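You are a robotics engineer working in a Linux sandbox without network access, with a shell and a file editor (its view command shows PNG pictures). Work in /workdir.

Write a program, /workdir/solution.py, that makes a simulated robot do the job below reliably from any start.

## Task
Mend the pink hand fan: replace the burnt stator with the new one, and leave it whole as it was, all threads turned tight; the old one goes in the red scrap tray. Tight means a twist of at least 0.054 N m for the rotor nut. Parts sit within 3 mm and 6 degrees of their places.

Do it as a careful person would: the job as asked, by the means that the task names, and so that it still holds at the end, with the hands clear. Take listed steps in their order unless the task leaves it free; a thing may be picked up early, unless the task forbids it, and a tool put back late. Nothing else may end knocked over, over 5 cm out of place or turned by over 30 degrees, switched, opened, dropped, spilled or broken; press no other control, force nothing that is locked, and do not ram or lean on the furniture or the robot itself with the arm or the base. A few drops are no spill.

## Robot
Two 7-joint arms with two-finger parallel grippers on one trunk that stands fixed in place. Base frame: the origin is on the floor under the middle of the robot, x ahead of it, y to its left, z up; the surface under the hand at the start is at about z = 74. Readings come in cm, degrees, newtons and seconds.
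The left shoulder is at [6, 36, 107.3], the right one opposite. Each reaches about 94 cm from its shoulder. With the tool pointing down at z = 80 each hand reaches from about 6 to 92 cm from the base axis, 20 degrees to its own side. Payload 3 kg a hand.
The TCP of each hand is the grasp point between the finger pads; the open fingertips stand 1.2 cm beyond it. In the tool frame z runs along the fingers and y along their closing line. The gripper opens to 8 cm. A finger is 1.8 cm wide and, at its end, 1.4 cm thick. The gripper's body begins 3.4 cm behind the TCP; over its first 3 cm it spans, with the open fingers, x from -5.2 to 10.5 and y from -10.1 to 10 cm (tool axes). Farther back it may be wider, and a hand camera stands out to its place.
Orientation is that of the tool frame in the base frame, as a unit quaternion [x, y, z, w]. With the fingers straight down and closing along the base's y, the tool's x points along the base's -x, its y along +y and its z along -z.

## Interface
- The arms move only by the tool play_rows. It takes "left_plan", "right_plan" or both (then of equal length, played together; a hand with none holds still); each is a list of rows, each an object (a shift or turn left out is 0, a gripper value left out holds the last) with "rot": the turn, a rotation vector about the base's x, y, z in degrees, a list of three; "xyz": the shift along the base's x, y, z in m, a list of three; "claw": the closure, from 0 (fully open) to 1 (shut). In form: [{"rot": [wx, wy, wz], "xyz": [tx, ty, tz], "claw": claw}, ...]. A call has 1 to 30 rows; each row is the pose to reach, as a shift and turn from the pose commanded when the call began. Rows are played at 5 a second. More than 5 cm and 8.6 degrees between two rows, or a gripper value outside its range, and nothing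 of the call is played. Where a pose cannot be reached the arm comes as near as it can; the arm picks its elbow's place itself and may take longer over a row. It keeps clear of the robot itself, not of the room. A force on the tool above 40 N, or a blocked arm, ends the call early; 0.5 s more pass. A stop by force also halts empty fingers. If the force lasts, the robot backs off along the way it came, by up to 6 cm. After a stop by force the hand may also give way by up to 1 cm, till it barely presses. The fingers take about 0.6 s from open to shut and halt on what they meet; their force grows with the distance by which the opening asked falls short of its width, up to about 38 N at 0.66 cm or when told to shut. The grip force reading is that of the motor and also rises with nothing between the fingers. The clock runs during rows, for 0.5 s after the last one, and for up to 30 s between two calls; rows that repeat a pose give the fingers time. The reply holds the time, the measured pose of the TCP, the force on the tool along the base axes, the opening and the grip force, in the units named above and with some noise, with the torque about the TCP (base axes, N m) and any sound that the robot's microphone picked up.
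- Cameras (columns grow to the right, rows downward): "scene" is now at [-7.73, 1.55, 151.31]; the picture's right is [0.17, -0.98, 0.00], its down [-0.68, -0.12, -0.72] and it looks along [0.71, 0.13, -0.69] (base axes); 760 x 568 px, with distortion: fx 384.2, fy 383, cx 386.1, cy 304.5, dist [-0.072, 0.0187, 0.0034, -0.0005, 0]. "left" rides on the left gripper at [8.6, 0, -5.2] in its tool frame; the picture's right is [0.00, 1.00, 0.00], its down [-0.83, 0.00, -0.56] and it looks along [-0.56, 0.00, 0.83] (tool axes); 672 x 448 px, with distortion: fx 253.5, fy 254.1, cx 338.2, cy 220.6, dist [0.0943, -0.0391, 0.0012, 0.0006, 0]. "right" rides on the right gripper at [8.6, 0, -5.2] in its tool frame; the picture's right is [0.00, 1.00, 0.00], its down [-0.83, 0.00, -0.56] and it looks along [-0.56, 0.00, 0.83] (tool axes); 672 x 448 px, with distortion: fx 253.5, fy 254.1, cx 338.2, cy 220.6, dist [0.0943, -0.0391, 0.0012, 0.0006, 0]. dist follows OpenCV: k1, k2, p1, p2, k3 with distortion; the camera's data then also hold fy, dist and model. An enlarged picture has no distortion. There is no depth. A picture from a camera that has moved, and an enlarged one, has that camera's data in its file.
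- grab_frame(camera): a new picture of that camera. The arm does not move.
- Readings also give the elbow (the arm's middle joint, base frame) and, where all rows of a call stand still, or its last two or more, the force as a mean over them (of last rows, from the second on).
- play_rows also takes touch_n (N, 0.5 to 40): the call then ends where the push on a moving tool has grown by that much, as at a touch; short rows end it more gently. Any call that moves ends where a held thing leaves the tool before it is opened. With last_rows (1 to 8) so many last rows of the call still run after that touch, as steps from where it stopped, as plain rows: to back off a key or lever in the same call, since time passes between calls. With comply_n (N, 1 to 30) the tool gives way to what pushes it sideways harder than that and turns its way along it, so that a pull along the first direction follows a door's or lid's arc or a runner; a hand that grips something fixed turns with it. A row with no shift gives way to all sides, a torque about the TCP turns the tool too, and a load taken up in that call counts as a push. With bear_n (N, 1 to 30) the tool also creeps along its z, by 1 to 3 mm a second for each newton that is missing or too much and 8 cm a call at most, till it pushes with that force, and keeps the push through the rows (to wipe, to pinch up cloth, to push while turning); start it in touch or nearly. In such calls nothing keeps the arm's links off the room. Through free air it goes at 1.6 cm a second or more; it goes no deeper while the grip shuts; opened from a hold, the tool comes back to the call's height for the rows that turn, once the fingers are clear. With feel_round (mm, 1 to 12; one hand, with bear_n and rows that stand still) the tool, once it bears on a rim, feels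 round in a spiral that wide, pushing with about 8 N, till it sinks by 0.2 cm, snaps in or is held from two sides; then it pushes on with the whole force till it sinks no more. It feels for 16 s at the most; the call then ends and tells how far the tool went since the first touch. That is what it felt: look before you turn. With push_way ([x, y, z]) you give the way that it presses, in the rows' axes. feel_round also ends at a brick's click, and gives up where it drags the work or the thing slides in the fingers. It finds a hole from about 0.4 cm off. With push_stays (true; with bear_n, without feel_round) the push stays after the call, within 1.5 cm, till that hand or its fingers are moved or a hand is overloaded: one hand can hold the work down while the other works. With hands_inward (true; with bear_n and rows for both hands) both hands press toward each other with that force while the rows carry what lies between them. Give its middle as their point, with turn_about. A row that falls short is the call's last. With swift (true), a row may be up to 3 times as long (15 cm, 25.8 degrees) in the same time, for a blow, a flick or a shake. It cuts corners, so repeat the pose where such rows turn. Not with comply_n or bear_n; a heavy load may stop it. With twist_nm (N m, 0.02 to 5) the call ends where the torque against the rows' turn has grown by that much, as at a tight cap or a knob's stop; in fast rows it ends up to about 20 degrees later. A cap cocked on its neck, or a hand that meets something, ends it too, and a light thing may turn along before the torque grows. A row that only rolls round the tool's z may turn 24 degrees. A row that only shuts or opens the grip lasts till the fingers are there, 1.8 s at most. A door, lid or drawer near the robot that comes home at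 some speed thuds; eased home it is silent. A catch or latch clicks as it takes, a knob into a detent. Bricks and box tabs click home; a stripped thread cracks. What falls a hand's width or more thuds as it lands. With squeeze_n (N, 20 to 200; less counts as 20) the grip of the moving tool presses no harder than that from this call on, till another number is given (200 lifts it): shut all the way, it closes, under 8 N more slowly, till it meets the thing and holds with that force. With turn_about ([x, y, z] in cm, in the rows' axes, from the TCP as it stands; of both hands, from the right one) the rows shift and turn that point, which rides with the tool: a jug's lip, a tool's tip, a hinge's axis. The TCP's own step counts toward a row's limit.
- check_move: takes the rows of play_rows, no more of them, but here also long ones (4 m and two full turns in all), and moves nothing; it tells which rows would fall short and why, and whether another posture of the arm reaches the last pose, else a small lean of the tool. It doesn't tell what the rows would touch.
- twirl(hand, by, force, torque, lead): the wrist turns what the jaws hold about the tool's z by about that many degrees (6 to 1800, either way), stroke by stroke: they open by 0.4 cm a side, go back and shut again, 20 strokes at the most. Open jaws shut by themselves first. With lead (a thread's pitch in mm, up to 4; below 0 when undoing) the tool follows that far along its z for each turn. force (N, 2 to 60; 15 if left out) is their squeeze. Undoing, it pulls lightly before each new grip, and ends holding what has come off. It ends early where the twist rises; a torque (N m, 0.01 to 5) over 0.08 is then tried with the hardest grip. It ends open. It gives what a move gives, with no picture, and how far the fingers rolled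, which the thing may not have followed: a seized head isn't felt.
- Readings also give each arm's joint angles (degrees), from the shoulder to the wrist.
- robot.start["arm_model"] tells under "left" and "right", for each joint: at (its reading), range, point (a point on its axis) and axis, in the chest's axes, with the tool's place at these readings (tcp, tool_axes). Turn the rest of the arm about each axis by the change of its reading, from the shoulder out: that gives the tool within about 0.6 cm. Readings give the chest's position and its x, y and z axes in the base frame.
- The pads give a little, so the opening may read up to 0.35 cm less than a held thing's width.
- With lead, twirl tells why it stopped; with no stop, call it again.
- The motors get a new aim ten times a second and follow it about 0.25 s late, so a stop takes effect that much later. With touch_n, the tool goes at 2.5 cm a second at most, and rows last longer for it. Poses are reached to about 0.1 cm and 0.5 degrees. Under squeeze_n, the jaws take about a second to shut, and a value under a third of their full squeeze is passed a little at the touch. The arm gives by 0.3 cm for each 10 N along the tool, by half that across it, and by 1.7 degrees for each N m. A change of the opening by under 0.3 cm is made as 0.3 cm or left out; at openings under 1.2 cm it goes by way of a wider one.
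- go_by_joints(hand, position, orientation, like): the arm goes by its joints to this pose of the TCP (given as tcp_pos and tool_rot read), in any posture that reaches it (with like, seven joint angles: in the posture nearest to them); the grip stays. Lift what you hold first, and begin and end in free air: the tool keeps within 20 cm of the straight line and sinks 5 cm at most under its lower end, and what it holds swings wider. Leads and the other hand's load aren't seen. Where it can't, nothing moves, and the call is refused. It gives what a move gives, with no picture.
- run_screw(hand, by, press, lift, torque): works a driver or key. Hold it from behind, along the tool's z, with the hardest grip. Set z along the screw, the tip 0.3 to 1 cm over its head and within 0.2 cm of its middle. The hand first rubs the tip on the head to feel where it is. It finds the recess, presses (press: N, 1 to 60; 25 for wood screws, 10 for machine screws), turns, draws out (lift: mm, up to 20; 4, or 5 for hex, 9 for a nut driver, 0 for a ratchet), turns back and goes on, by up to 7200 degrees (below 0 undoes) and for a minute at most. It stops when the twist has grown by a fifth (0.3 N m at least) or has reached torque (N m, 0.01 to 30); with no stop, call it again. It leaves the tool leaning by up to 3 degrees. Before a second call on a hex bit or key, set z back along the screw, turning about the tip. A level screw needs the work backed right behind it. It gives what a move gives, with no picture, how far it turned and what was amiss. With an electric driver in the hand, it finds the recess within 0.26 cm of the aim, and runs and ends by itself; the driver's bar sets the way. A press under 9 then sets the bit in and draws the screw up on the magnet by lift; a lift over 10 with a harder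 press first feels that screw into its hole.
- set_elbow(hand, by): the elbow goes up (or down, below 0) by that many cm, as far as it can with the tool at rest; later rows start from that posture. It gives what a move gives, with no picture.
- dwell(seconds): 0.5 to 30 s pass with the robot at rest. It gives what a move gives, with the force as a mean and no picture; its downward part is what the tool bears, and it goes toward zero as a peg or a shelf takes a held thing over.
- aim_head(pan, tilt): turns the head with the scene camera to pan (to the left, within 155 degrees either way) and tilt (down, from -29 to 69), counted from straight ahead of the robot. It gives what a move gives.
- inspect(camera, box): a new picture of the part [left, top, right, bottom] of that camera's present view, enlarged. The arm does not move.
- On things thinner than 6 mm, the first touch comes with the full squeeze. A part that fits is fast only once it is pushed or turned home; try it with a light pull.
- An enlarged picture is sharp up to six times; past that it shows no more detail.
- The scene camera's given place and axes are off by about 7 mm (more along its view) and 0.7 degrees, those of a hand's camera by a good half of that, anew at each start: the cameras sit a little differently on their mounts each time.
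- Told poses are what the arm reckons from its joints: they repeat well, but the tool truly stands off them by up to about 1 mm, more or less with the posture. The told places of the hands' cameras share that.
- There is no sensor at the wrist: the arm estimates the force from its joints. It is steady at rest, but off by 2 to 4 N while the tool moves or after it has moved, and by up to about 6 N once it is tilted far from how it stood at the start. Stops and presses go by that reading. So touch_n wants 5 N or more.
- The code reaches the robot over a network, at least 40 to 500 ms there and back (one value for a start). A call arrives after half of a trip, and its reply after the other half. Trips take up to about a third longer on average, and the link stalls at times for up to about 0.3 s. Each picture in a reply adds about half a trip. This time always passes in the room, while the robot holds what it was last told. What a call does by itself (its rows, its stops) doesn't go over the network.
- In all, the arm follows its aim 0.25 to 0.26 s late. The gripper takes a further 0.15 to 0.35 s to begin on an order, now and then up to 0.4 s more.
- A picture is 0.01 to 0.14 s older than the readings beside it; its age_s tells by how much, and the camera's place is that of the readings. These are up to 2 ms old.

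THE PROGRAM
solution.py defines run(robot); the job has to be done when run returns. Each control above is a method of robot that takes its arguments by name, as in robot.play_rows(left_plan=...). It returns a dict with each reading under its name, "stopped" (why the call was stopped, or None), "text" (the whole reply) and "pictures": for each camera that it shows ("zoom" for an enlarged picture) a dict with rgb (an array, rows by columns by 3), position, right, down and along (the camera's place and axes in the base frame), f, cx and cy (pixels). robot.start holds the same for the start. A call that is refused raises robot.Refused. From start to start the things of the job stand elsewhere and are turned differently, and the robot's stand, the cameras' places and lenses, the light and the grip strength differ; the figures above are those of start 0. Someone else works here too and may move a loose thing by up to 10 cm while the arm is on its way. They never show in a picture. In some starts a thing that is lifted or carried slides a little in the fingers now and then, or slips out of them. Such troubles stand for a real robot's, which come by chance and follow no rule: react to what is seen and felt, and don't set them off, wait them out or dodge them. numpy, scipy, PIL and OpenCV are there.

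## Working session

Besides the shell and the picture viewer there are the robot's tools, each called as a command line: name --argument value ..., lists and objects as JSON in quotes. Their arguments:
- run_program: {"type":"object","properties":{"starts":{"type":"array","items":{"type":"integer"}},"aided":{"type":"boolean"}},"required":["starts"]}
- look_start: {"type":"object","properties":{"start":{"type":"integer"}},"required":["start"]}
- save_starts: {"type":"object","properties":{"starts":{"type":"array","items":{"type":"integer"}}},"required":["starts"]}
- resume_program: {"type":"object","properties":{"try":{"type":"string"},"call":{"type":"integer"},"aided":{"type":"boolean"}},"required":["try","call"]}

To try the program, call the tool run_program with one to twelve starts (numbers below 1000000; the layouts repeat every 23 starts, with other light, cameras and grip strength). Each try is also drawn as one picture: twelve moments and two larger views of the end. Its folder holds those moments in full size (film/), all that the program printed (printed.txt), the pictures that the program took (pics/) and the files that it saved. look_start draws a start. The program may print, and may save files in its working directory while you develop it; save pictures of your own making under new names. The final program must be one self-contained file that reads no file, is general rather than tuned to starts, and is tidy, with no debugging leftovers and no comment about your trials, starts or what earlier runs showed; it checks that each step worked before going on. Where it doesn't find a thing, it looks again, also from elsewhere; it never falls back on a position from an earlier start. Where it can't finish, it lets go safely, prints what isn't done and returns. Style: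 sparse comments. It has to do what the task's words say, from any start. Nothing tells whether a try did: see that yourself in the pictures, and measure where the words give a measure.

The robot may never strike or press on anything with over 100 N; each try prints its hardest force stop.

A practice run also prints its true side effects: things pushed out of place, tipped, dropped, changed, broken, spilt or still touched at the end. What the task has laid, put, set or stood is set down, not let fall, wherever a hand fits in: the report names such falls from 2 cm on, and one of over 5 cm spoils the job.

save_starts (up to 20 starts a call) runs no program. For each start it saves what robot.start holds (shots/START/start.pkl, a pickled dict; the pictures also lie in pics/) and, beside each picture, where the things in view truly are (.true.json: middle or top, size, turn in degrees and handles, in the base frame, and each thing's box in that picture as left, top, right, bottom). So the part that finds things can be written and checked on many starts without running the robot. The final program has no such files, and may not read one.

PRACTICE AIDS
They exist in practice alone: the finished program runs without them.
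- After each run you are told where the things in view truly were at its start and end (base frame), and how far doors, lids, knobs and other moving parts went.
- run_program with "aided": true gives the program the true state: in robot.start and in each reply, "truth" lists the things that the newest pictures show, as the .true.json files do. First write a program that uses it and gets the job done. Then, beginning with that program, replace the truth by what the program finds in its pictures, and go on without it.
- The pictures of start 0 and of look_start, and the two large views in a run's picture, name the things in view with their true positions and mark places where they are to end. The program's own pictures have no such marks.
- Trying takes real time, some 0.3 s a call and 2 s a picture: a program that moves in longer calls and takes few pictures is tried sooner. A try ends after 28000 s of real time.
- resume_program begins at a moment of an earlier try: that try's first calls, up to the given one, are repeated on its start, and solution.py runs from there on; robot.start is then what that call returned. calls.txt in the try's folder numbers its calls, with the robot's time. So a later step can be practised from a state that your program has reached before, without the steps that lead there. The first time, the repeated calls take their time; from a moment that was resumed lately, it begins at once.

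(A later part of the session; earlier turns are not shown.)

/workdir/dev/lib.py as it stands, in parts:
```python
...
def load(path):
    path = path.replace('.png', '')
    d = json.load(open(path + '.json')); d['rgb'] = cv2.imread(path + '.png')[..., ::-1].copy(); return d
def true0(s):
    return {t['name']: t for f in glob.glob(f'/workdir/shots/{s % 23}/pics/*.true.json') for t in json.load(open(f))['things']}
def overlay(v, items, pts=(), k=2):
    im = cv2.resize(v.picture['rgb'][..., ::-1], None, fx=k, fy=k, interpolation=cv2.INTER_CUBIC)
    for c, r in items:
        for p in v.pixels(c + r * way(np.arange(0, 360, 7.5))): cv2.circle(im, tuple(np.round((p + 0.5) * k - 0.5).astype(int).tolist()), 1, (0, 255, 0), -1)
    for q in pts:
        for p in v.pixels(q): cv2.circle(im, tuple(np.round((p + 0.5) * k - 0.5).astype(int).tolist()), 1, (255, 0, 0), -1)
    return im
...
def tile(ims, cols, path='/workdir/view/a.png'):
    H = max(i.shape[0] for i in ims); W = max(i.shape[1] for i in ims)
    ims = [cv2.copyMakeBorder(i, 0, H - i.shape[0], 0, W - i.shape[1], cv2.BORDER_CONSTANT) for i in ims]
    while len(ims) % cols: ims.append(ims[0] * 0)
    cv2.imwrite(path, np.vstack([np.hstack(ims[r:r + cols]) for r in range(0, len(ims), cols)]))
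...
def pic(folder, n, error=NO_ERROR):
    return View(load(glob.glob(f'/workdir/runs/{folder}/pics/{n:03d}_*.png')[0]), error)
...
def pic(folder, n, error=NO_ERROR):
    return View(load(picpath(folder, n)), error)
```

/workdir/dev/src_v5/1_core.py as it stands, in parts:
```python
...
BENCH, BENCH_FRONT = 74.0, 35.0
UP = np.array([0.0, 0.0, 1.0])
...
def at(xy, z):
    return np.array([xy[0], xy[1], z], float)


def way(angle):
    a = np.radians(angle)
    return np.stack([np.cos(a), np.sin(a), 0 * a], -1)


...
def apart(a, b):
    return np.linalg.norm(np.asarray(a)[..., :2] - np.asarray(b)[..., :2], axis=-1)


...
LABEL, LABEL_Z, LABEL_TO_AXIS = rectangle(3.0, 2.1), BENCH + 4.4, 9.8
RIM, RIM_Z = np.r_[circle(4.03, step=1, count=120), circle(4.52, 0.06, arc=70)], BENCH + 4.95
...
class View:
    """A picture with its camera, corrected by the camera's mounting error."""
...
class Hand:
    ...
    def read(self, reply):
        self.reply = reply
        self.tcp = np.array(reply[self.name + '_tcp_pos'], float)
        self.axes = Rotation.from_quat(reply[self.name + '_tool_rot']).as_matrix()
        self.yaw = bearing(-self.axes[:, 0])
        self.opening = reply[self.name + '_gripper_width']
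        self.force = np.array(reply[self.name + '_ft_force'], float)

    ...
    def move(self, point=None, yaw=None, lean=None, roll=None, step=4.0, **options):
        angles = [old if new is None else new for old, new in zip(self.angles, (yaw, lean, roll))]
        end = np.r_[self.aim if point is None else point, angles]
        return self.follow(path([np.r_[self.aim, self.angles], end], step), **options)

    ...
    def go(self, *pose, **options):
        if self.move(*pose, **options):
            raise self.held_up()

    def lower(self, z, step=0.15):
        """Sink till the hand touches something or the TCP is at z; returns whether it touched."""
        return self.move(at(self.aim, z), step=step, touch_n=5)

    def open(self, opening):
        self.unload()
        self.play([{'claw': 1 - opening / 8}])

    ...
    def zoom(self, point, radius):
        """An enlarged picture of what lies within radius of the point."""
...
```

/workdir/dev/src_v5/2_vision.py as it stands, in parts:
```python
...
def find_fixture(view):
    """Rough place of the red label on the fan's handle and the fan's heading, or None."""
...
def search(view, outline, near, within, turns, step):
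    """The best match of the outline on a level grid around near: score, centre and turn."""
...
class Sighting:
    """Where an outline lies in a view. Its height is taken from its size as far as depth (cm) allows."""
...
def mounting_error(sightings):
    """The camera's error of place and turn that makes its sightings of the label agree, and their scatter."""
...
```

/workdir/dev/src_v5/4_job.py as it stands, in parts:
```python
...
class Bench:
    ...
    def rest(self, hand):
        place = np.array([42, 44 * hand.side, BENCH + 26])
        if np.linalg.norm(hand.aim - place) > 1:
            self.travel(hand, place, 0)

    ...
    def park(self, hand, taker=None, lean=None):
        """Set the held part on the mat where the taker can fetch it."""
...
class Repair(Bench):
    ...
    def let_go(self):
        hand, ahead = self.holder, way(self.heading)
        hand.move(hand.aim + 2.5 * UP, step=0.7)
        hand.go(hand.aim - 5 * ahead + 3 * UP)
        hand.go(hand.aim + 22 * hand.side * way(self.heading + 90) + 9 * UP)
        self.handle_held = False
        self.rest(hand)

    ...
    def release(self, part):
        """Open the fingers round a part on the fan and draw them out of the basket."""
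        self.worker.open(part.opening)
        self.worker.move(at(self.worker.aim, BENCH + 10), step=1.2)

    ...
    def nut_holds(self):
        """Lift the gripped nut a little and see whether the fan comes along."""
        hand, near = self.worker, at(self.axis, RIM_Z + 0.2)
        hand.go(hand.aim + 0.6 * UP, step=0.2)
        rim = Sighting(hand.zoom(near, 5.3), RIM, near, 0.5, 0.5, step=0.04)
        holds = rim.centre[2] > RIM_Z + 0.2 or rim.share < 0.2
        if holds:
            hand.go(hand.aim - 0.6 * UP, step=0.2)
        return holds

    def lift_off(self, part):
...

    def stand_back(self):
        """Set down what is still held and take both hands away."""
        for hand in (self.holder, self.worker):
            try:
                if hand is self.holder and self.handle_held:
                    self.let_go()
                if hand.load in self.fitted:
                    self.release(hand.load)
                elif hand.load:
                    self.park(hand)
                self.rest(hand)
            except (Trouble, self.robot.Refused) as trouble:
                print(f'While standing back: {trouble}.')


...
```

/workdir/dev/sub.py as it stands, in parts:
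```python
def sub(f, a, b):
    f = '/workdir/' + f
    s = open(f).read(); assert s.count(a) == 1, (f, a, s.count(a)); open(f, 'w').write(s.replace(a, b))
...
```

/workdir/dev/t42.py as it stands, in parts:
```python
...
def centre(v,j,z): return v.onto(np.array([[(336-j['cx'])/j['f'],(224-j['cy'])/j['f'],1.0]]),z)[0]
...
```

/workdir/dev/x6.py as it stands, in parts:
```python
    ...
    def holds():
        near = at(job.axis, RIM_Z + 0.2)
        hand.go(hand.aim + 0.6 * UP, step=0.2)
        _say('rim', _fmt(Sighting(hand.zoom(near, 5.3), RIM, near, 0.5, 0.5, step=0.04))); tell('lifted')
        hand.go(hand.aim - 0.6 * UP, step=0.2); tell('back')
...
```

View /workdir/view/a.png

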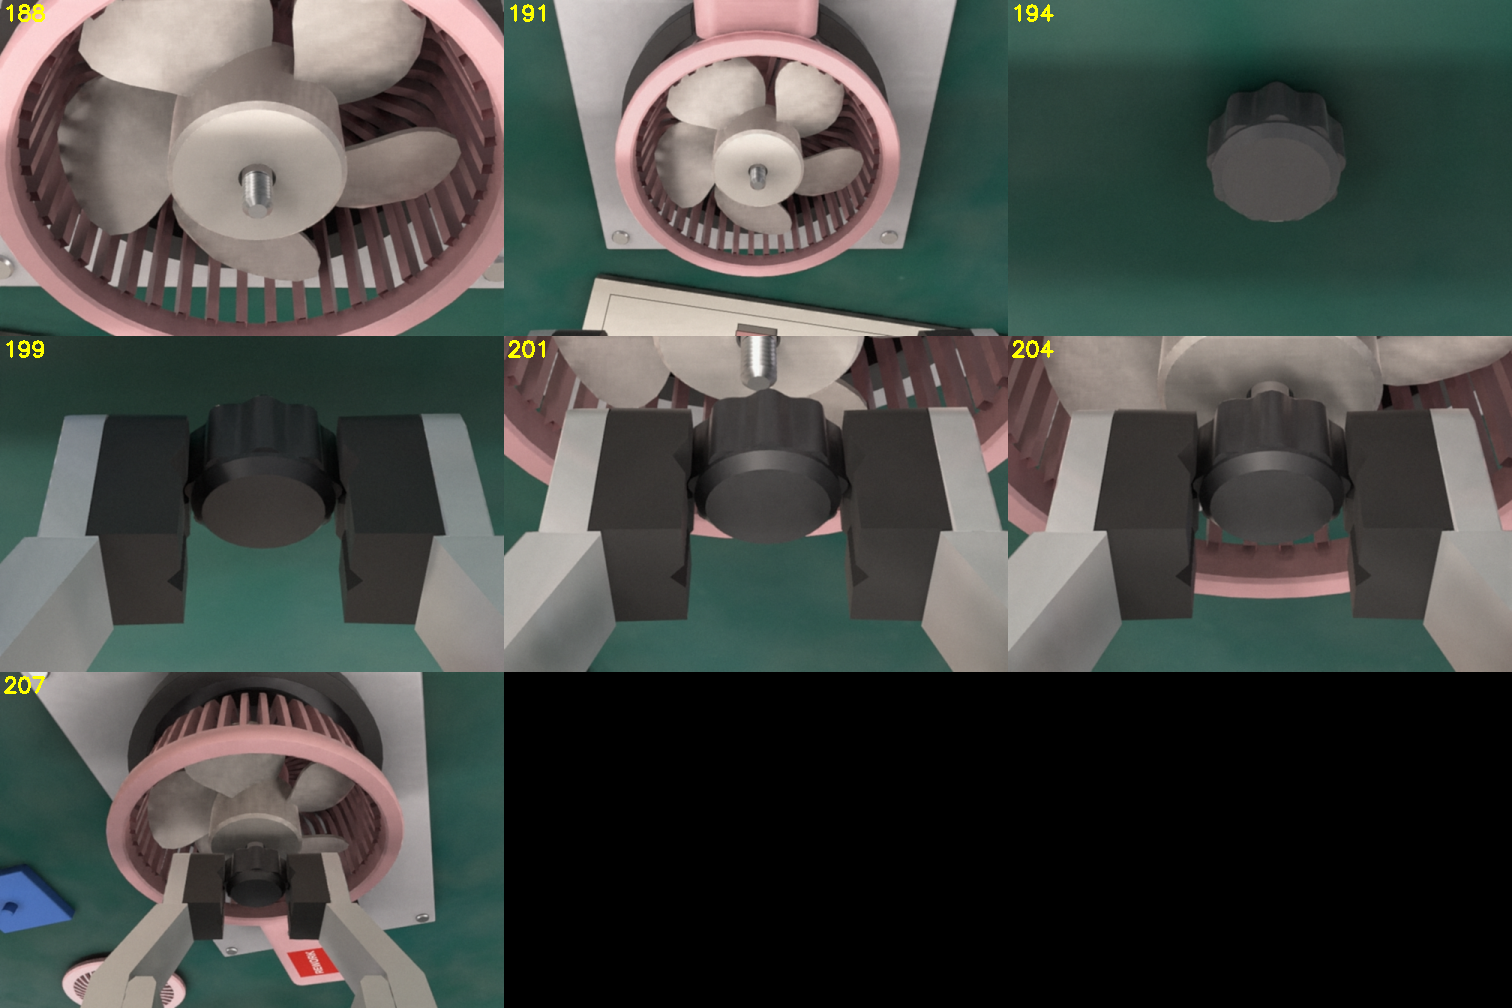

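```bash
cd /workdir; cat > dev/t44.py <<'E'
exec(open('/workdir/dev/lib.py').read())
f='062_start225'
T=true0(225); fan=T['pink hand fan']; print(fan)
heading=fan['yaw']-90 if False else None
files=sorted(glob.glob(f'/workdir/runs/{f}/pics/*_zoom.png'))
v0=View(load(f'/workdir/runs/{f}/pics/000_scene.png'))
label,heading=find_fixture(v0); print(label,heading)
s=Sighting(View(load(files[0])),LABEL,label,5,1.6,heading+np.arange(-12,13,4),0.07); label,heading=at(s.centre,LABEL_Z),s.turn
ss=[Sighting(View(load(p)),LABEL,label,2.2,1.6,[heading],0.045) for p in files[1:6]]
err,label,sc=mounting_error(ss); print(err,label,sc)
axis=label+LABEL_TO_AXIS*way(heading)
s=Sighting(pic(f,191,err),RIM,at(axis,RIM_Z),0.7,0.08,step=0.04); print(s.centre,s.share); axis=s.centre
near=at(axis,RIM_Z+0.2)
v=pic(f,207,err)
s=Sighting(v,RIM,near,0.5,0.5,step=0.04); print(s.centre-at(axis,RIM_Z),s.share,s.score)
tile([overlay(v,[(s.centre,4.03),(s.centre+0.06*UP,4.52)],[at(axis,RIM_Z)+4.03*way(np.arange(0,360,5))])],1)
E
python dev/t44.py
```

```text
{'name': 'pink hand fan', 'centre': [74.9, 11.0, 77.2], 'size': [9.2, 17.5, 4.8], 'yaw': -90.0, 'tilt': 0, 'foot_top_z': [74.8, 79.6], 'box': [220, 264, 272, 338]}
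[68.25 12.75 78.4 ] 0
[-0.157 -0.05  -0.686  0.541  0.193  0.14 ] [69.104 11.009 78.4  ] 0.015666420357128813
[78.85  11.063 78.897] 0.9527027027027027
[-0.576  0.45   0.061] 0.22297297297297297 0.30514802577415595
```

View /workdir/view/a.png

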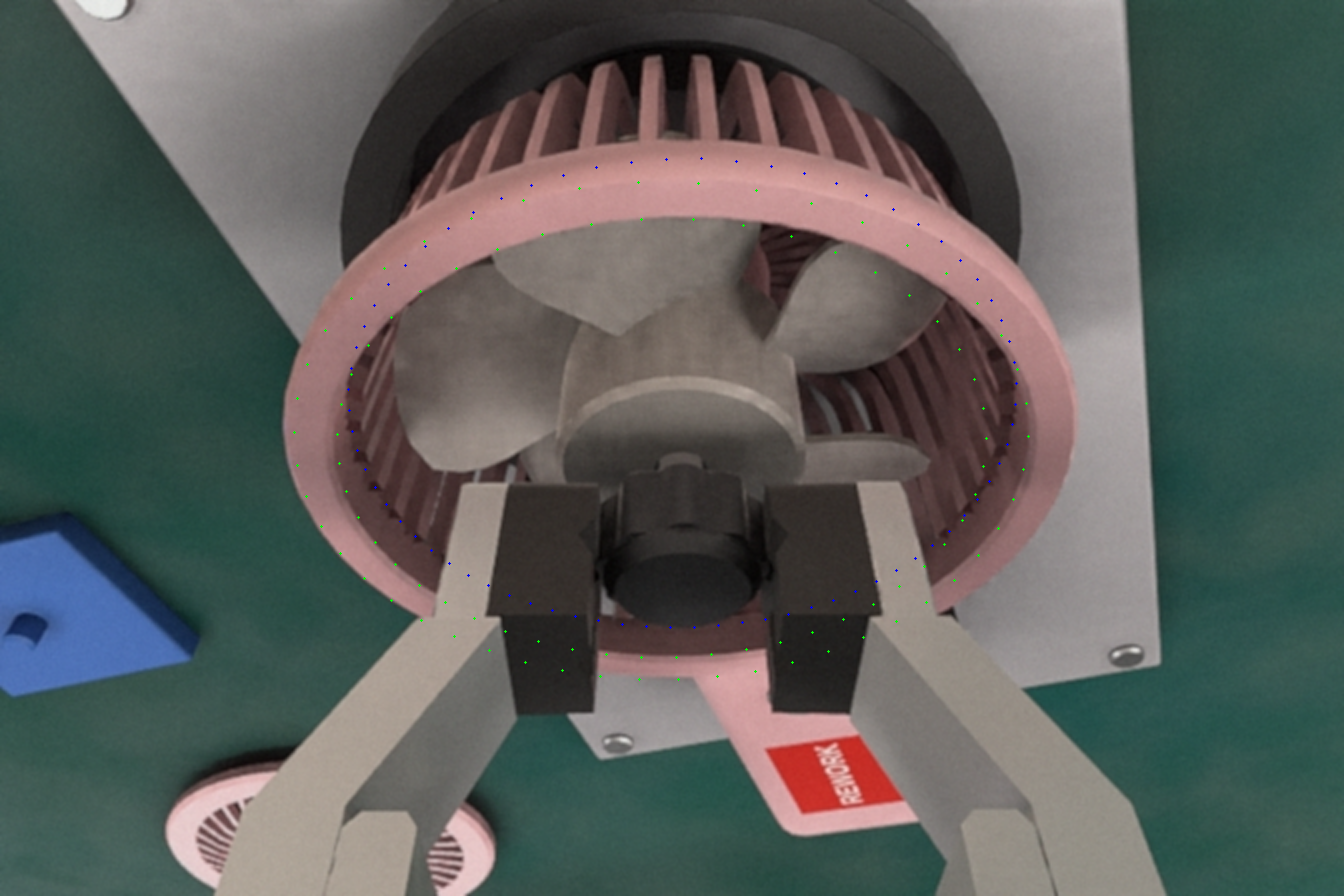

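```bash
cd /workdir; ls runs | wc -l; du -sh runs; cat > dev/t45.py <<'E'
import glob,re,numpy as np
np.set_printoptions(precision=2,suppress=True,linewidth=200)
rows=[]
for f in sorted(glob.glob('/workdir/runs/*/log.txt')):
    L=open(f).read().splitlines(); axis=None
    for i,l in enumerate(L):
        m=re.search(r'= find_axis (?:<.*?> )?\[(.*?)\]',l)
        if m: axis=np.array(m.group(1).split(),float)
        m=re.search(r'= nut_holds (\w+)',l)
        if m and axis is not None:
            for k in range(i-1,max(i-4,0),-1):
                r=re.search(r'rim <\[(.*?)\] share ([\d.]+) score ([-\d.]+)',L[k])
                if r:
                    c=np.array(r.group(1).split(),float)
                    rows.append((f.split('/')[-2],m.group(1),np.hypot(*(c-axis)[:2]),c[2]-78.95,float(r.group(2)),float(r.group(3)))); break
for cls in ('True','False'):
    a=np.array([r[2:] for r in rows if r[1]==cls]); print(cls,len(a))
    for q in (0,1,5,25,50,75,95,99,100): print(q,np.percentile(a,q,axis=0))
print([r for r in rows if r[1]=='False' and (r[4]<0.5 or r[2]>0.15 or abs(r[3])>0.15)])
print([r for r in rows if r[1]=='True' and (r[4]>0.4)][:40])
E
python dev/t45.py
```

```text
222
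5.8G	runs
True 13
0 [0.02 0.33 0.2  0.33]
1 [0.02 0.34 0.2  0.33]
5 [0.03 0.37 0.22 0.34]
25 [0.09 0.43 0.24 0.36]
50 [0.12 0.5  0.3  0.38]
75 [0.18 0.53 0.46 0.47]
95 [0.27 0.67 0.54 0.51]
99 [0.3  0.67 0.55 0.53]
100 [0.31 0.67 0.55 0.53]
False 16
0 [ 0.01 -0.04  0.51  0.49]
1 [ 0.02 -0.04  0.52  0.49]
5 [ 0.03 -0.02  0.54  0.51]
25 [0.05 0.02 0.61 0.54]
50 [0.09 0.03 0.65 0.56]
75 [0.14 0.05 0.67 0.59]
95 [0.18 0.07 0.7  0.59]
99 [0.2  0.08 0.7  0.59]
100 [0.21 0.08 0.7  0.59]
[('056_start186', 'False', np.float64(0.20808652046684248), np.float64(0.009999999999990905), 0.66, 0.55), ('056_start188', 'False', np.float64(0.1640121946685637), np.float64(-0.01999999999999602), 0.64, 0.53)]
[('056_start175', 'True', np.float64(0.18027756377320095), np.float64(0.519999999999996), 0.46, 0.53), ('056_start181', 'True', np.float64(0.12041594578792748), np.float64(0.5), 0.54, 0.49), ('056_start184', 'True', np.float64(0.04000000000000625), np.float64(0.519999999999996), 0.55, 0.49), ('057_start177', 'True', np.float64(0.0860232526704323), np.float64(0.5300000000000011), 0.47, 0.47)]
```

```bash
cd /workdir; nproc; cat > dev/t46.py <<'E'
exec(open('/workdir/dev/lib.py').read())
from multiprocessing import Pool
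def one(d):
    f=d.split('/')[-1]
    try:
        files=sorted(glob.glob(f'{d}/pics/*_zoom.png'))
        metas=[json.load(open(p[:-4]+'.json')) for p in files]
        label,heading=find_fixture(View(load(f'{d}/pics/000_scene.png')))
        s=Sighting(View(load(files[0])),LABEL,label,5,1.6,heading+np.arange(-12,13,4),0.07); label,heading=at(s.centre,LABEL_Z),s.turn
        ss=[Sighting(View(load(p)),LABEL,label,2.2,1.6,[heading],0.045) for p in files[1:6]]
        err,label,sc=mounting_error(ss)
        axis=label+LABEL_TO_AXIS*way(heading)
    except Exception as e:
        return [(f,'err',str(e))]
    out=[]
    for i,(p,m) in enumerate(zip(files,metas)):
        pos=np.array(m['position'])
        if 86.0<pos[2]<87.0 and abs(apart(pos,axis)-8.6)<0.6 and m['f']<600:
            for k in range(i-1,0,-1):
                q=np.array(metas[k]['position'])
                if abs(q[2]-92.2)<0.9 and abs(apart(q,axis)-8.6)<1.2:
                    s=Sighting(View(load(files[k]),err),RIM,at(axis,RIM_Z),0.7,0.08,step=0.04)
                    if s.share>0.5: break
            ax=at(s.centre,RIM_Z); v=View(load(p),err)
            a=Sighting(v,RIM,ax+0.2*UP,0.5,0.5,step=0.04)
            b=Sighting(v,RIM,ax,0.2,0.08,step=0.04)
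            out.append((f,p,ax,err,a.centre-ax,a.share,b.centre-ax,b.share,b.score))
    return out
ds=sorted(glob.glob('/workdir/runs/05[89]_*')+glob.glob('/workdir/runs/06[0-2]_*'))
with Pool() as P: R=sum(P.map(one,ds),[])
pickle.dump(R,open('/workdir/view/holds.pkl','wb'))
for r in R:
    if r[1]=='err': print(r)
R=[r for r in R if r[1]!='err']
for r in sorted(R,key=lambda r:r[7]): print(r[0][4:],r[1][-12:-9],np.round(r[4],2),f'{r[5]:.2f}',np.round(r[6],2),f'{r[7]:.2f} {r[8]:.2f}')
E
time OMP_NUM_THREADS=1 python dev/t46.py
```

```text
2
('061_start210', 'err', "[Errno 2] No such file or directory: '/workdir/runs/061_start210/pics/000_scene.json'")
start226 231 [-0.08  0.16  0.42] 0.34 [-0.1   0.14 -0.05] 0.16 0.24
start210 388 [-0.04  0.07  0.52] 0.55 [ 0.12 -0.2  -0.01] 0.18 0.31
start223 263 [-0.01  0.02  0.63] 0.59 [ 0.21 -0.24  0.06] 0.18 0.24
start217 272 [-0.01  0.09  0.48] 0.41 [-0.11  0.09  0.08] 0.19 0.22
start220 232 [-0.06 -0.03  0.49] 0.55 [-0.23  0.08  0.  ] 0.19 0.25
start194 241 [-0.07  0.09  0.47] 0.40 [-0.13  0.14  0.01] 0.20 0.24
start214 244 [-0.01  0.05  0.52] 0.53 [-0.08  0.07  0.  ] 0.20 0.24
start195 236 [-0.05  0.07  0.51] 0.61 [-0.1   0.07  0.01] 0.22 0.22
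start212 242 [-0.07  0.09  0.57] 0.45 [-0.09  0.15  0.04] 0.22 0.23
start193 232 [-0.32  0.01  0.42] 0.30 [-0.03  0.    0.01] 0.22 0.20
start197 232 [-0.03 -0.05  0.65] 0.30 [ 0.05 -0.05  0.03] 0.22 0.21
start208 323 [-0.06  0.01  0.54] 0.50 [-0.12  0.04  0.1 ] 0.22 0.25
start218 233 [-0.06  0.08  0.46] 0.46 [-0.18  0.13 -0.02] 0.23 0.25
start204 261 [-0.14  0.01  0.58] 0.47 [-0.11  0.04  0.1 ] 0.24 0.18
start209 246 [-0.36  0.    0.39] 0.39 [-0.12  0.03  0.09] 0.24 0.18
start224 274 [-0.    0.1   0.54] 0.66 [ 0.15 -0.13  0.04] 0.24 0.33
start225 246 [-0.58  0.45  0.06] 0.22 [-0.14  0.04  0.  ] 0.24 0.21
start199 234 [-0.15  0.08  0.5 ] 0.36 [-0.08  0.08 -0.03] 0.24 0.23
start207 236 [-0.11  0.04  0.52] 0.49 [-0.14  0.05  0.02] 0.24 0.27
start215 234 [-0.19  0.03  0.37] 0.37 [-0.12  0.07  0.  ] 0.24 0.25
start211 233 [-0.03 -0.04  0.63] 0.22 [-0.08  0.06  0.07] 0.25 0.18
start219 262 [-0.09 -0.09  0.58] 0.28 [-0.01 -0.06  0.05] 0.26 0.22
start200 267 [0.09 0.11 0.62] 0.49 [ 0.26 -0.31 -0.11] 0.26 0.23
start203 240 [0.05 0.08 0.52] 0.45 [-0.33  0.13 -0.08] 0.26 0.25
start205 232 [-0.19 -0.    0.52] 0.28 [-0.04 -0.02 -0.01] 0.26 0.21
start202 241 [0.07 0.   0.71] 0.36 [0.13 0.03 0.06] 0.27 0.20
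start206 234 [-0.19 -0.01  0.43] 0.29 [-0.04 -0.02 -0.02] 0.27 0.21
start222 232 [ 0.01 -0.06  0.45] 0.30 [ 0.07 -0.04  0.02] 0.27 0.22
start192 235 [-0.27  0.21  0.36] 0.30 [-0.09  0.13 -0.01] 0.28 0.23
start227 265 [0.07 0.01 0.6 ] 0.65 [-0.16  0.15  0.1 ] 0.28 0.29
start213 233 [-0.17  0.    0.3 ] 0.26 [ 0.06 -0.07 -0.02] 0.29 0.21
start216 233 [-0.07 -0.04  0.49] 0.34 [-0.07 -0.01  0.03] 0.29 0.24
start196 235 [-0.16  0.09  0.32] 0.25 [ 0.02  0.06 -0.04] 0.32 0.21
start198 236 [-0.17  0.11  0.53] 0.39 [ 0.06 -0.09  0.  ] 0.32 0.36
start201 264 [-0.27  0.21  0.69] 0.29 [-0.04 -0.09  0.09] 0.33 0.34
start221 233 [-0.14  0.25  0.64] 0.29 [0.04 0.01 0.09] 0.44 0.33
start194 134 [-0.02 -0.02  0.04] 0.59 [-0.02 -0.02  0.04] 0.59 0.52
start219 125 [-0.07 -0.13  0.04] 0.60 [-0.07 -0.13  0.04] 0.60 0.57
start226 124 [0.07 0.01 0.03] 0.60 [0.07 0.01 0.03] 0.61 0.53
start203 129 [-0.   -0.06  0.03] 0.61 [-0.   -0.06  0.03] 0.62 0.53
start222 125 [ 0.09 -0.09  0.1 ] 0.64 [ 0.09 -0.08  0.1 ] 0.63 0.58
start195 128 [-0.08 -0.02  0.01] 0.63 [-0.08 -0.02  0.01] 0.64 0.54
start197 124 [ 0.04 -0.04 -0.  ] 0.64 [ 0.04 -0.04 -0.  ] 0.64 0.58
start210 127 [0.07 0.07 0.06] 0.64 [0.07 0.07 0.06] 0.64 0.53
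start213 126 [-0.02 -0.07 -0.04] 0.63 [-0.02 -0.07 -0.04] 0.64 0.60
start227 126 [-0.16 -0.1   0.06] 0.64 [-0.15 -0.1   0.06] 0.64 0.58
start192 127 [-0.05  0.   -0.  ] 0.64 [-0.05  0.   -0.  ] 0.64 0.54
start214 127 [0.03 0.01 0.  ] 0.64 [0.03 0.01 0.  ] 0.64 0.58
start220 124 [ 0.   -0.07 -0.  ] 0.65 [ 0.   -0.07 -0.  ] 0.65 0.56
start204 125 [ 0.01 -0.05 -0.01] 0.66 [ 0.01 -0.05 -0.01] 0.66 0.60
start202 134 [-0.01 -0.02  0.02] 0.66 [-0.01 -0.02  0.02] 0.66 0.55
start212 126 [-0.11  0.01  0.06] 0.66 [-0.11  0.01  0.05] 0.66 0.55
start193 125 [-0.   -0.05 -0.03] 0.68 [-0.   -0.05 -0.03] 0.68 0.59
start206 125 [-0.11 -0.09  0.02] 0.68 [-0.11 -0.09  0.02] 0.68 0.57
start209 124 [-0.07 -0.06  0.03] 0.68 [-0.07 -0.06  0.03] 0.68 0.57
start211 126 [-0.03 -0.03  0.02] 0.70 [-0.03 -0.03  0.02] 0.68 0.56
start215 127 [-0.06 -0.02 -0.01] 0.68 [-0.06 -0.02 -0.01] 0.68 0.60
start217 124 [0.06 0.01 0.05] 0.68 [0.06 0.01 0.05] 0.68 0.56
start198 125 [-0.11  0.03 -0.04] 0.68 [-0.11  0.03 -0.04] 0.68 0.53
start208 125 [ 0.07  0.01 -0.  ] 0.68 [ 0.07  0.01 -0.  ] 0.68 0.57
start218 126 [-0.08 -0.05  0.02] 0.68 [-0.08 -0.05  0.02] 0.68 0.57
start199 127 [ 0.03 -0.07  0.04] 0.69 [ 0.03 -0.07  0.04] 0.69 0.57
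start205 125 [ 0.01 -0.02 -0.04] 0.69 [ 0.01 -0.02 -0.04] 0.69 0.59
start207 128 [-0.06 -0.07  0.01] 0.69 [-0.06 -0.07  0.01] 0.69 0.61
start225 140 [ 0.    0.02 -0.01] 0.69 [ 0.    0.02 -0.01] 0.69 0.59
start200 126 [0.07 0.06 0.02] 0.70 [0.07 0.06 0.02] 0.70 0.51
start201 125 [-0.11  0.08 -0.02] 0.70 [-0.11  0.08 -0.02] 0.70 0.54
start223 125 [-0.1   0.01  0.01] 0.70 [-0.1   0.01  0.01] 0.70 0.52
start196 125 [0.01 0.04 0.02] 0.72 [0.01 0.04 0.02] 0.72 0.60
start221 124 [0.01 0.1  0.03] 0.72 [0.01 0.1  0.03] 0.72 0.49
start224 127 [0.05 0.1  0.05] 0.72 [0.05 0.1  0.05] 0.72 0.51
start216 126 [-0.02 -0.09  0.  ] 0.74 [-0.02 -0.09  0.  ] 0.74 0.60
real	2m1.846s
user	3m46.561s
sys	0m0.876s
```

```bash
cd /workdir; cat > /tmp/p.py <<'E'
exec(open('dev/sub.py').read())
sub('src/4_job.py','''        """Lift the gripped nut a little and see whether the fan comes along."""
        hand, near = self.worker, at(self.axis, RIM_Z + 0.2)
        hand.go(hand.aim + 0.6 * UP, step=0.2)
        rim = Sighting(hand.zoom(near, 5.3), RIM, near, 0.5, 0.5, step=0.04)
        holds = rim.centre[2] > RIM_Z + 0.2 or rim.share < 0.2
        if holds:
            hand.go(hand.aim - 0.6 * UP, step=0.2)
        return holds
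''','''        """Lift the gripped nut a little: it is free only if the fan is plainly seen to stay behind."""
        hand, start, near = self.worker, self.worker.aim, at(self.axis, RIM_Z + 0.2)
        for rise in (0.6, 1.2):
            hand.go(start + rise * UP, step=0.2)
            rim = Sighting(hand.zoom(near, 5.3), RIM, near, 0.5, 0.5, step=0.04)
            if rim.centre[2] > RIM_Z + 0.2 or rim.share < 0.4:
                hand.go(start, step=0.2)
                return True
        return False
''')
sub('src/4_job.py','''    def stand_back(self):
        """Set down what is still held and take both hands away."""
        for hand in (self.holder, self.worker):
            try:
                if hand is self.holder and self.handle_held:
                    self.let_go()
                if hand.load in self.fitted:
                    self.release(hand.load)
                elif hand.load:
                    self.park(hand)
                self.rest(hand)
''','''    def empty(self, hand):
        """Leave a held part on the fan if it belongs there, else on a free spot, else on what is below it."""
        if hand.load in self.fitted:
            self.release(hand.load)
        with suppress(Trouble):
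            if hand.load:
                self.park(hand)
        if hand.load:
            hand.lower(BENCH + 1.2)
            hand.open(hand.load.opening)
            hand.move(hand.aim + 4 * UP, step=2)

    def stand_back(self):
        """Set down what is still held and take both hands away."""
        for hand in (self.holder, self.worker):
            try:
                if hand is self.holder and self.handle_held:
                    self.let_go()
                self.empty(hand)
                self.rest(hand)
''')
E
python /tmp/p.py; cat dev/sum.sh dev/lg.sh; dev/build.sh
```

```text
#!/bin/sh
# sum.sh prefix : odd events of a batch
for f in /workdir/runs/$1_start*; do echo "== $(basename $f)"; dev/lg.sh $(basename $f) . END | awk '/= survey/{s=1} s' | grep -E "raised|seek |left the tool|FINAL|felt|feel|= pick False|= seated False|= identify|DROP|Traceback|heard: (thud|crack)|stopped" | cut -c1-${2:-200}; done
#!/bin/sh
# lg.sh folder from-regex [to-regex]
sed -n "/$2/,/${3:-Traceback}/p" /workdir/runs/$1/log.txt | sed -e 's/ stopped in row/ r/; s/ (left hand): touch//; s/ (right hand): touch//; s/ score [0-9.]*//; s/^\[ *\([0-9]*\) *\([0-9]*\)[.0-9]*\]/\1 \2/' | sed 's/  */ /g' | grep -v "= bring\|= pick True" | cut -c1-230
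```

run_program --starts '[225,221]'

```text
start 225: the program ran to its end; ended at 722 s after 330 calls; force stops 0; side effects: none; picture: runs/063_start225/film.png
truly, at the start (base frame, cm): new stator middle [53.3, 16.6, 74.6], turned 30.0 degrees; white rotor middle [79.2, 11.0, 77.8], turned -90.0 degrees; front guard middle [79.0, 11.0, 79.6], turned -90.0 degrees; rework scrap top [77.0, -14.0, 74.4], turned -90.0 degrees; spare part peg middle [73.0, 28.0, 74.6], turned -90.0 degrees; red scrap tray middle [77.0, -14.0, 75.5], turned -90.0 degrees; pink hand fan middle [74.8, 11.0, 77.2], turned -90.0 degrees
truly, at the end (base frame, cm): white rotor middle [79.0, 10.9, 77.8], turned -90.0 degrees; rotor nut middle [78.8, 10.9, 79.4], turned 129.0 degrees; front guard middle [78.8, 10.9, 79.6], turned -89.0 degrees; burnt stator middle [77.0, -13.8, 74.9], turned -104.0 degrees; rework scrap top [77.0, -14.0, 74.4], turned -90.0 degrees; spare part peg middle [73.0, 28.0, 74.6], turned -90.0 degrees
The fan is mended.

start 221: the program ran to its end; ended at 605 s after 316 calls; force stops 0; side effects: none; picture: runs/063_start221/film.png
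truly, at the start (base frame, cm): new stator middle [42.6, -0.5, 74.6], turned 147.0 degrees; white rotor middle [64.2, -4.0, 77.8], turned -90.0 degrees; front guard middle [64.0, -4.0, 79.6], turned -90.0 degrees; rework scrap top [62.0, -29.0, 74.4], turned -90.0 degrees; spare part peg middle [58.0, 13.0, 74.6], turned -90.0 degrees; pink hand fan middle [59.8, -4.0, 77.2], turned -90.0 degrees; red scrap tray middle [62.0, -29.0, 75.5], turned -90.0 degrees; leaflet middle [86.3, 3.2, 87.3], turned -102.0 degrees
truly, at the end (base frame, cm): new stator middle [64.0, -3.8, 77.2], turned 152.0 degrees; white rotor middle [64.2, -3.8, 77.8], turned -89.0 degrees; front guard middle [64.0, -3.8, 79.6], turned -84.0 degrees; burnt stator middle [62.0, -29.0, 74.9], turned -88.0 degrees; rework scrap top [62.0, -29.0, 74.4], turned -90.0 degrees; red scrap tray middle [62.0, -29.0, 75.5], turned -90.0 degrees; spare part peg middle [58.0, 13.0, 74.6], turned -90.0 degrees
The fan is mended.
```

```bash
cd /workdir; grep -hE "rim|nut_holds" runs/063_start22[15]/log.txt | grep -B2 nut_holds; python -c "
import json
for s in (225,221):
    import glob
    print(glob.glob(f'runs/063_start{s}/*')[:8])"; cat dev/t41.py
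```

```text
[  98  212.7]    rim <[63.96 -3.75 78.96] share 0.68 score 0.49>
[ 100  214.8]    rim <[63.96 -3.75 78.97] share 0.58 score 0.43>
[ 100  214.8]   = nut_holds False 
--
[ 181  356.2]    rim <[63.91 -3.76 78.99] share 0.97 score 0.75>
[ 198  390.1]   rim <[63.73 -3.47 79.67] share 0.30 score 0.42>
[ 199  392.0]  = nut_holds True 
--
[ 110  277.0]    rim <[78.8  10.92 78.94] share 0.65 score 0.58>
[ 112  279.3]    rim <[78.8  10.94 78.96] share 0.57 score 0.52>
[ 112  279.3]   = nut_holds False 
--
[ 193  443.1]    rim <[78.69 10.97 78.91] share 0.94 score 0.79>
[ 209  473.7]   rim <[78.44 11.07 79.32] share 0.38 score 0.40>
[ 210  476.0]  = nut_holds True 
['runs/063_start225/log.txt', 'runs/063_start225/film', 'runs/063_start225/state124.pkl', 'runs/063_start225/state24.pkl', 'runs/063_start225/state204.pkl', 'runs/063_start225/state0.pkl', 'runs/063_start225/state69.pkl', 'runs/063_start225/state142.pkl']
['runs/063_start221/state130.pkl', 'runs/063_start221/log.txt', 'runs/063_start221/film', 'runs/063_start221/state25.pkl', 'runs/063_start221/state0.pkl', 'runs/063_start221/state144.pkl', 'runs/063_start221/state53.pkl', 'runs/063_start221/calls.txt']
exec(open('/workdir/dev/lib.py').read())
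ims=[]
for d in sorted(glob.glob('/workdir/runs/05[89]_start*')):
    P=[(f,json.load(open(f))) for f in sorted(glob.glob(d+'/pics/*_zoom.json'))]
    high=[i for i,(f,j) in enumerate(P) if 91.5<j['position'][2]<93 and j['f']>1300]
    low=[i for i,(f,j) in enumerate(P) if 88.7<j['position'][2]<89.8]
    nut=[i for i in low if P[i][1]['f']>1100][-1]
    row=[]
    for i in (high[-1],nut,len(P)-1):
        im=cv2.imread(P[i][0][:-5]+'.png')[:,112:560]
        row.append(cv2.resize(im,(140,140),interpolation=cv2.INTER_AREA))
    im=np.hstack(row); cv2.putText(im,d[-3:],(3,14),0,0.5,(0,255,255),2); ims.append(im)
tile(ims,4)
ims=[]
for f in sorted(glob.glob('/workdir/runs/059_start210/pics/*.png')):
    if 170<=int(f.split('/')[-1][:3])<=400:
        im=cv2.resize(cv2.imread(f),(210,140),interpolation=cv2.INTER_AREA); cv2.putText(im,f.split('/')[-1][:3],(3,14),0,0.5,(0,255,255),1); ims.append(im)
tile(ims[:48],8,'/workdir/view/b.png')
```

```bash
cd /workdir; cat > /tmp/p.py <<'E'
exec(open('dev/sub.py').read())
sub('src/4_job.py','for rise in (0.6, 1.2):','for rise, least in ((0.6, 0.4), (1.2, 0.3)):')
sub('src/4_job.py','rim.share < 0.4:\n                hand.go(start','rim.share < least:\n                hand.go(start')
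E
python /tmp/p.py; dev/build.sh final; md5sum solution.py; cp -r src dev/src_v6; grep -n "open(\|pickle\|log.txt" solution.py | grep -v "hand.open\|worker.open\|def open"; awk 'length>120' solution.py | wc -l
```

```text
b7e85d5482bb5d5ffbbbd0b571170a4c  solution.py
0
```

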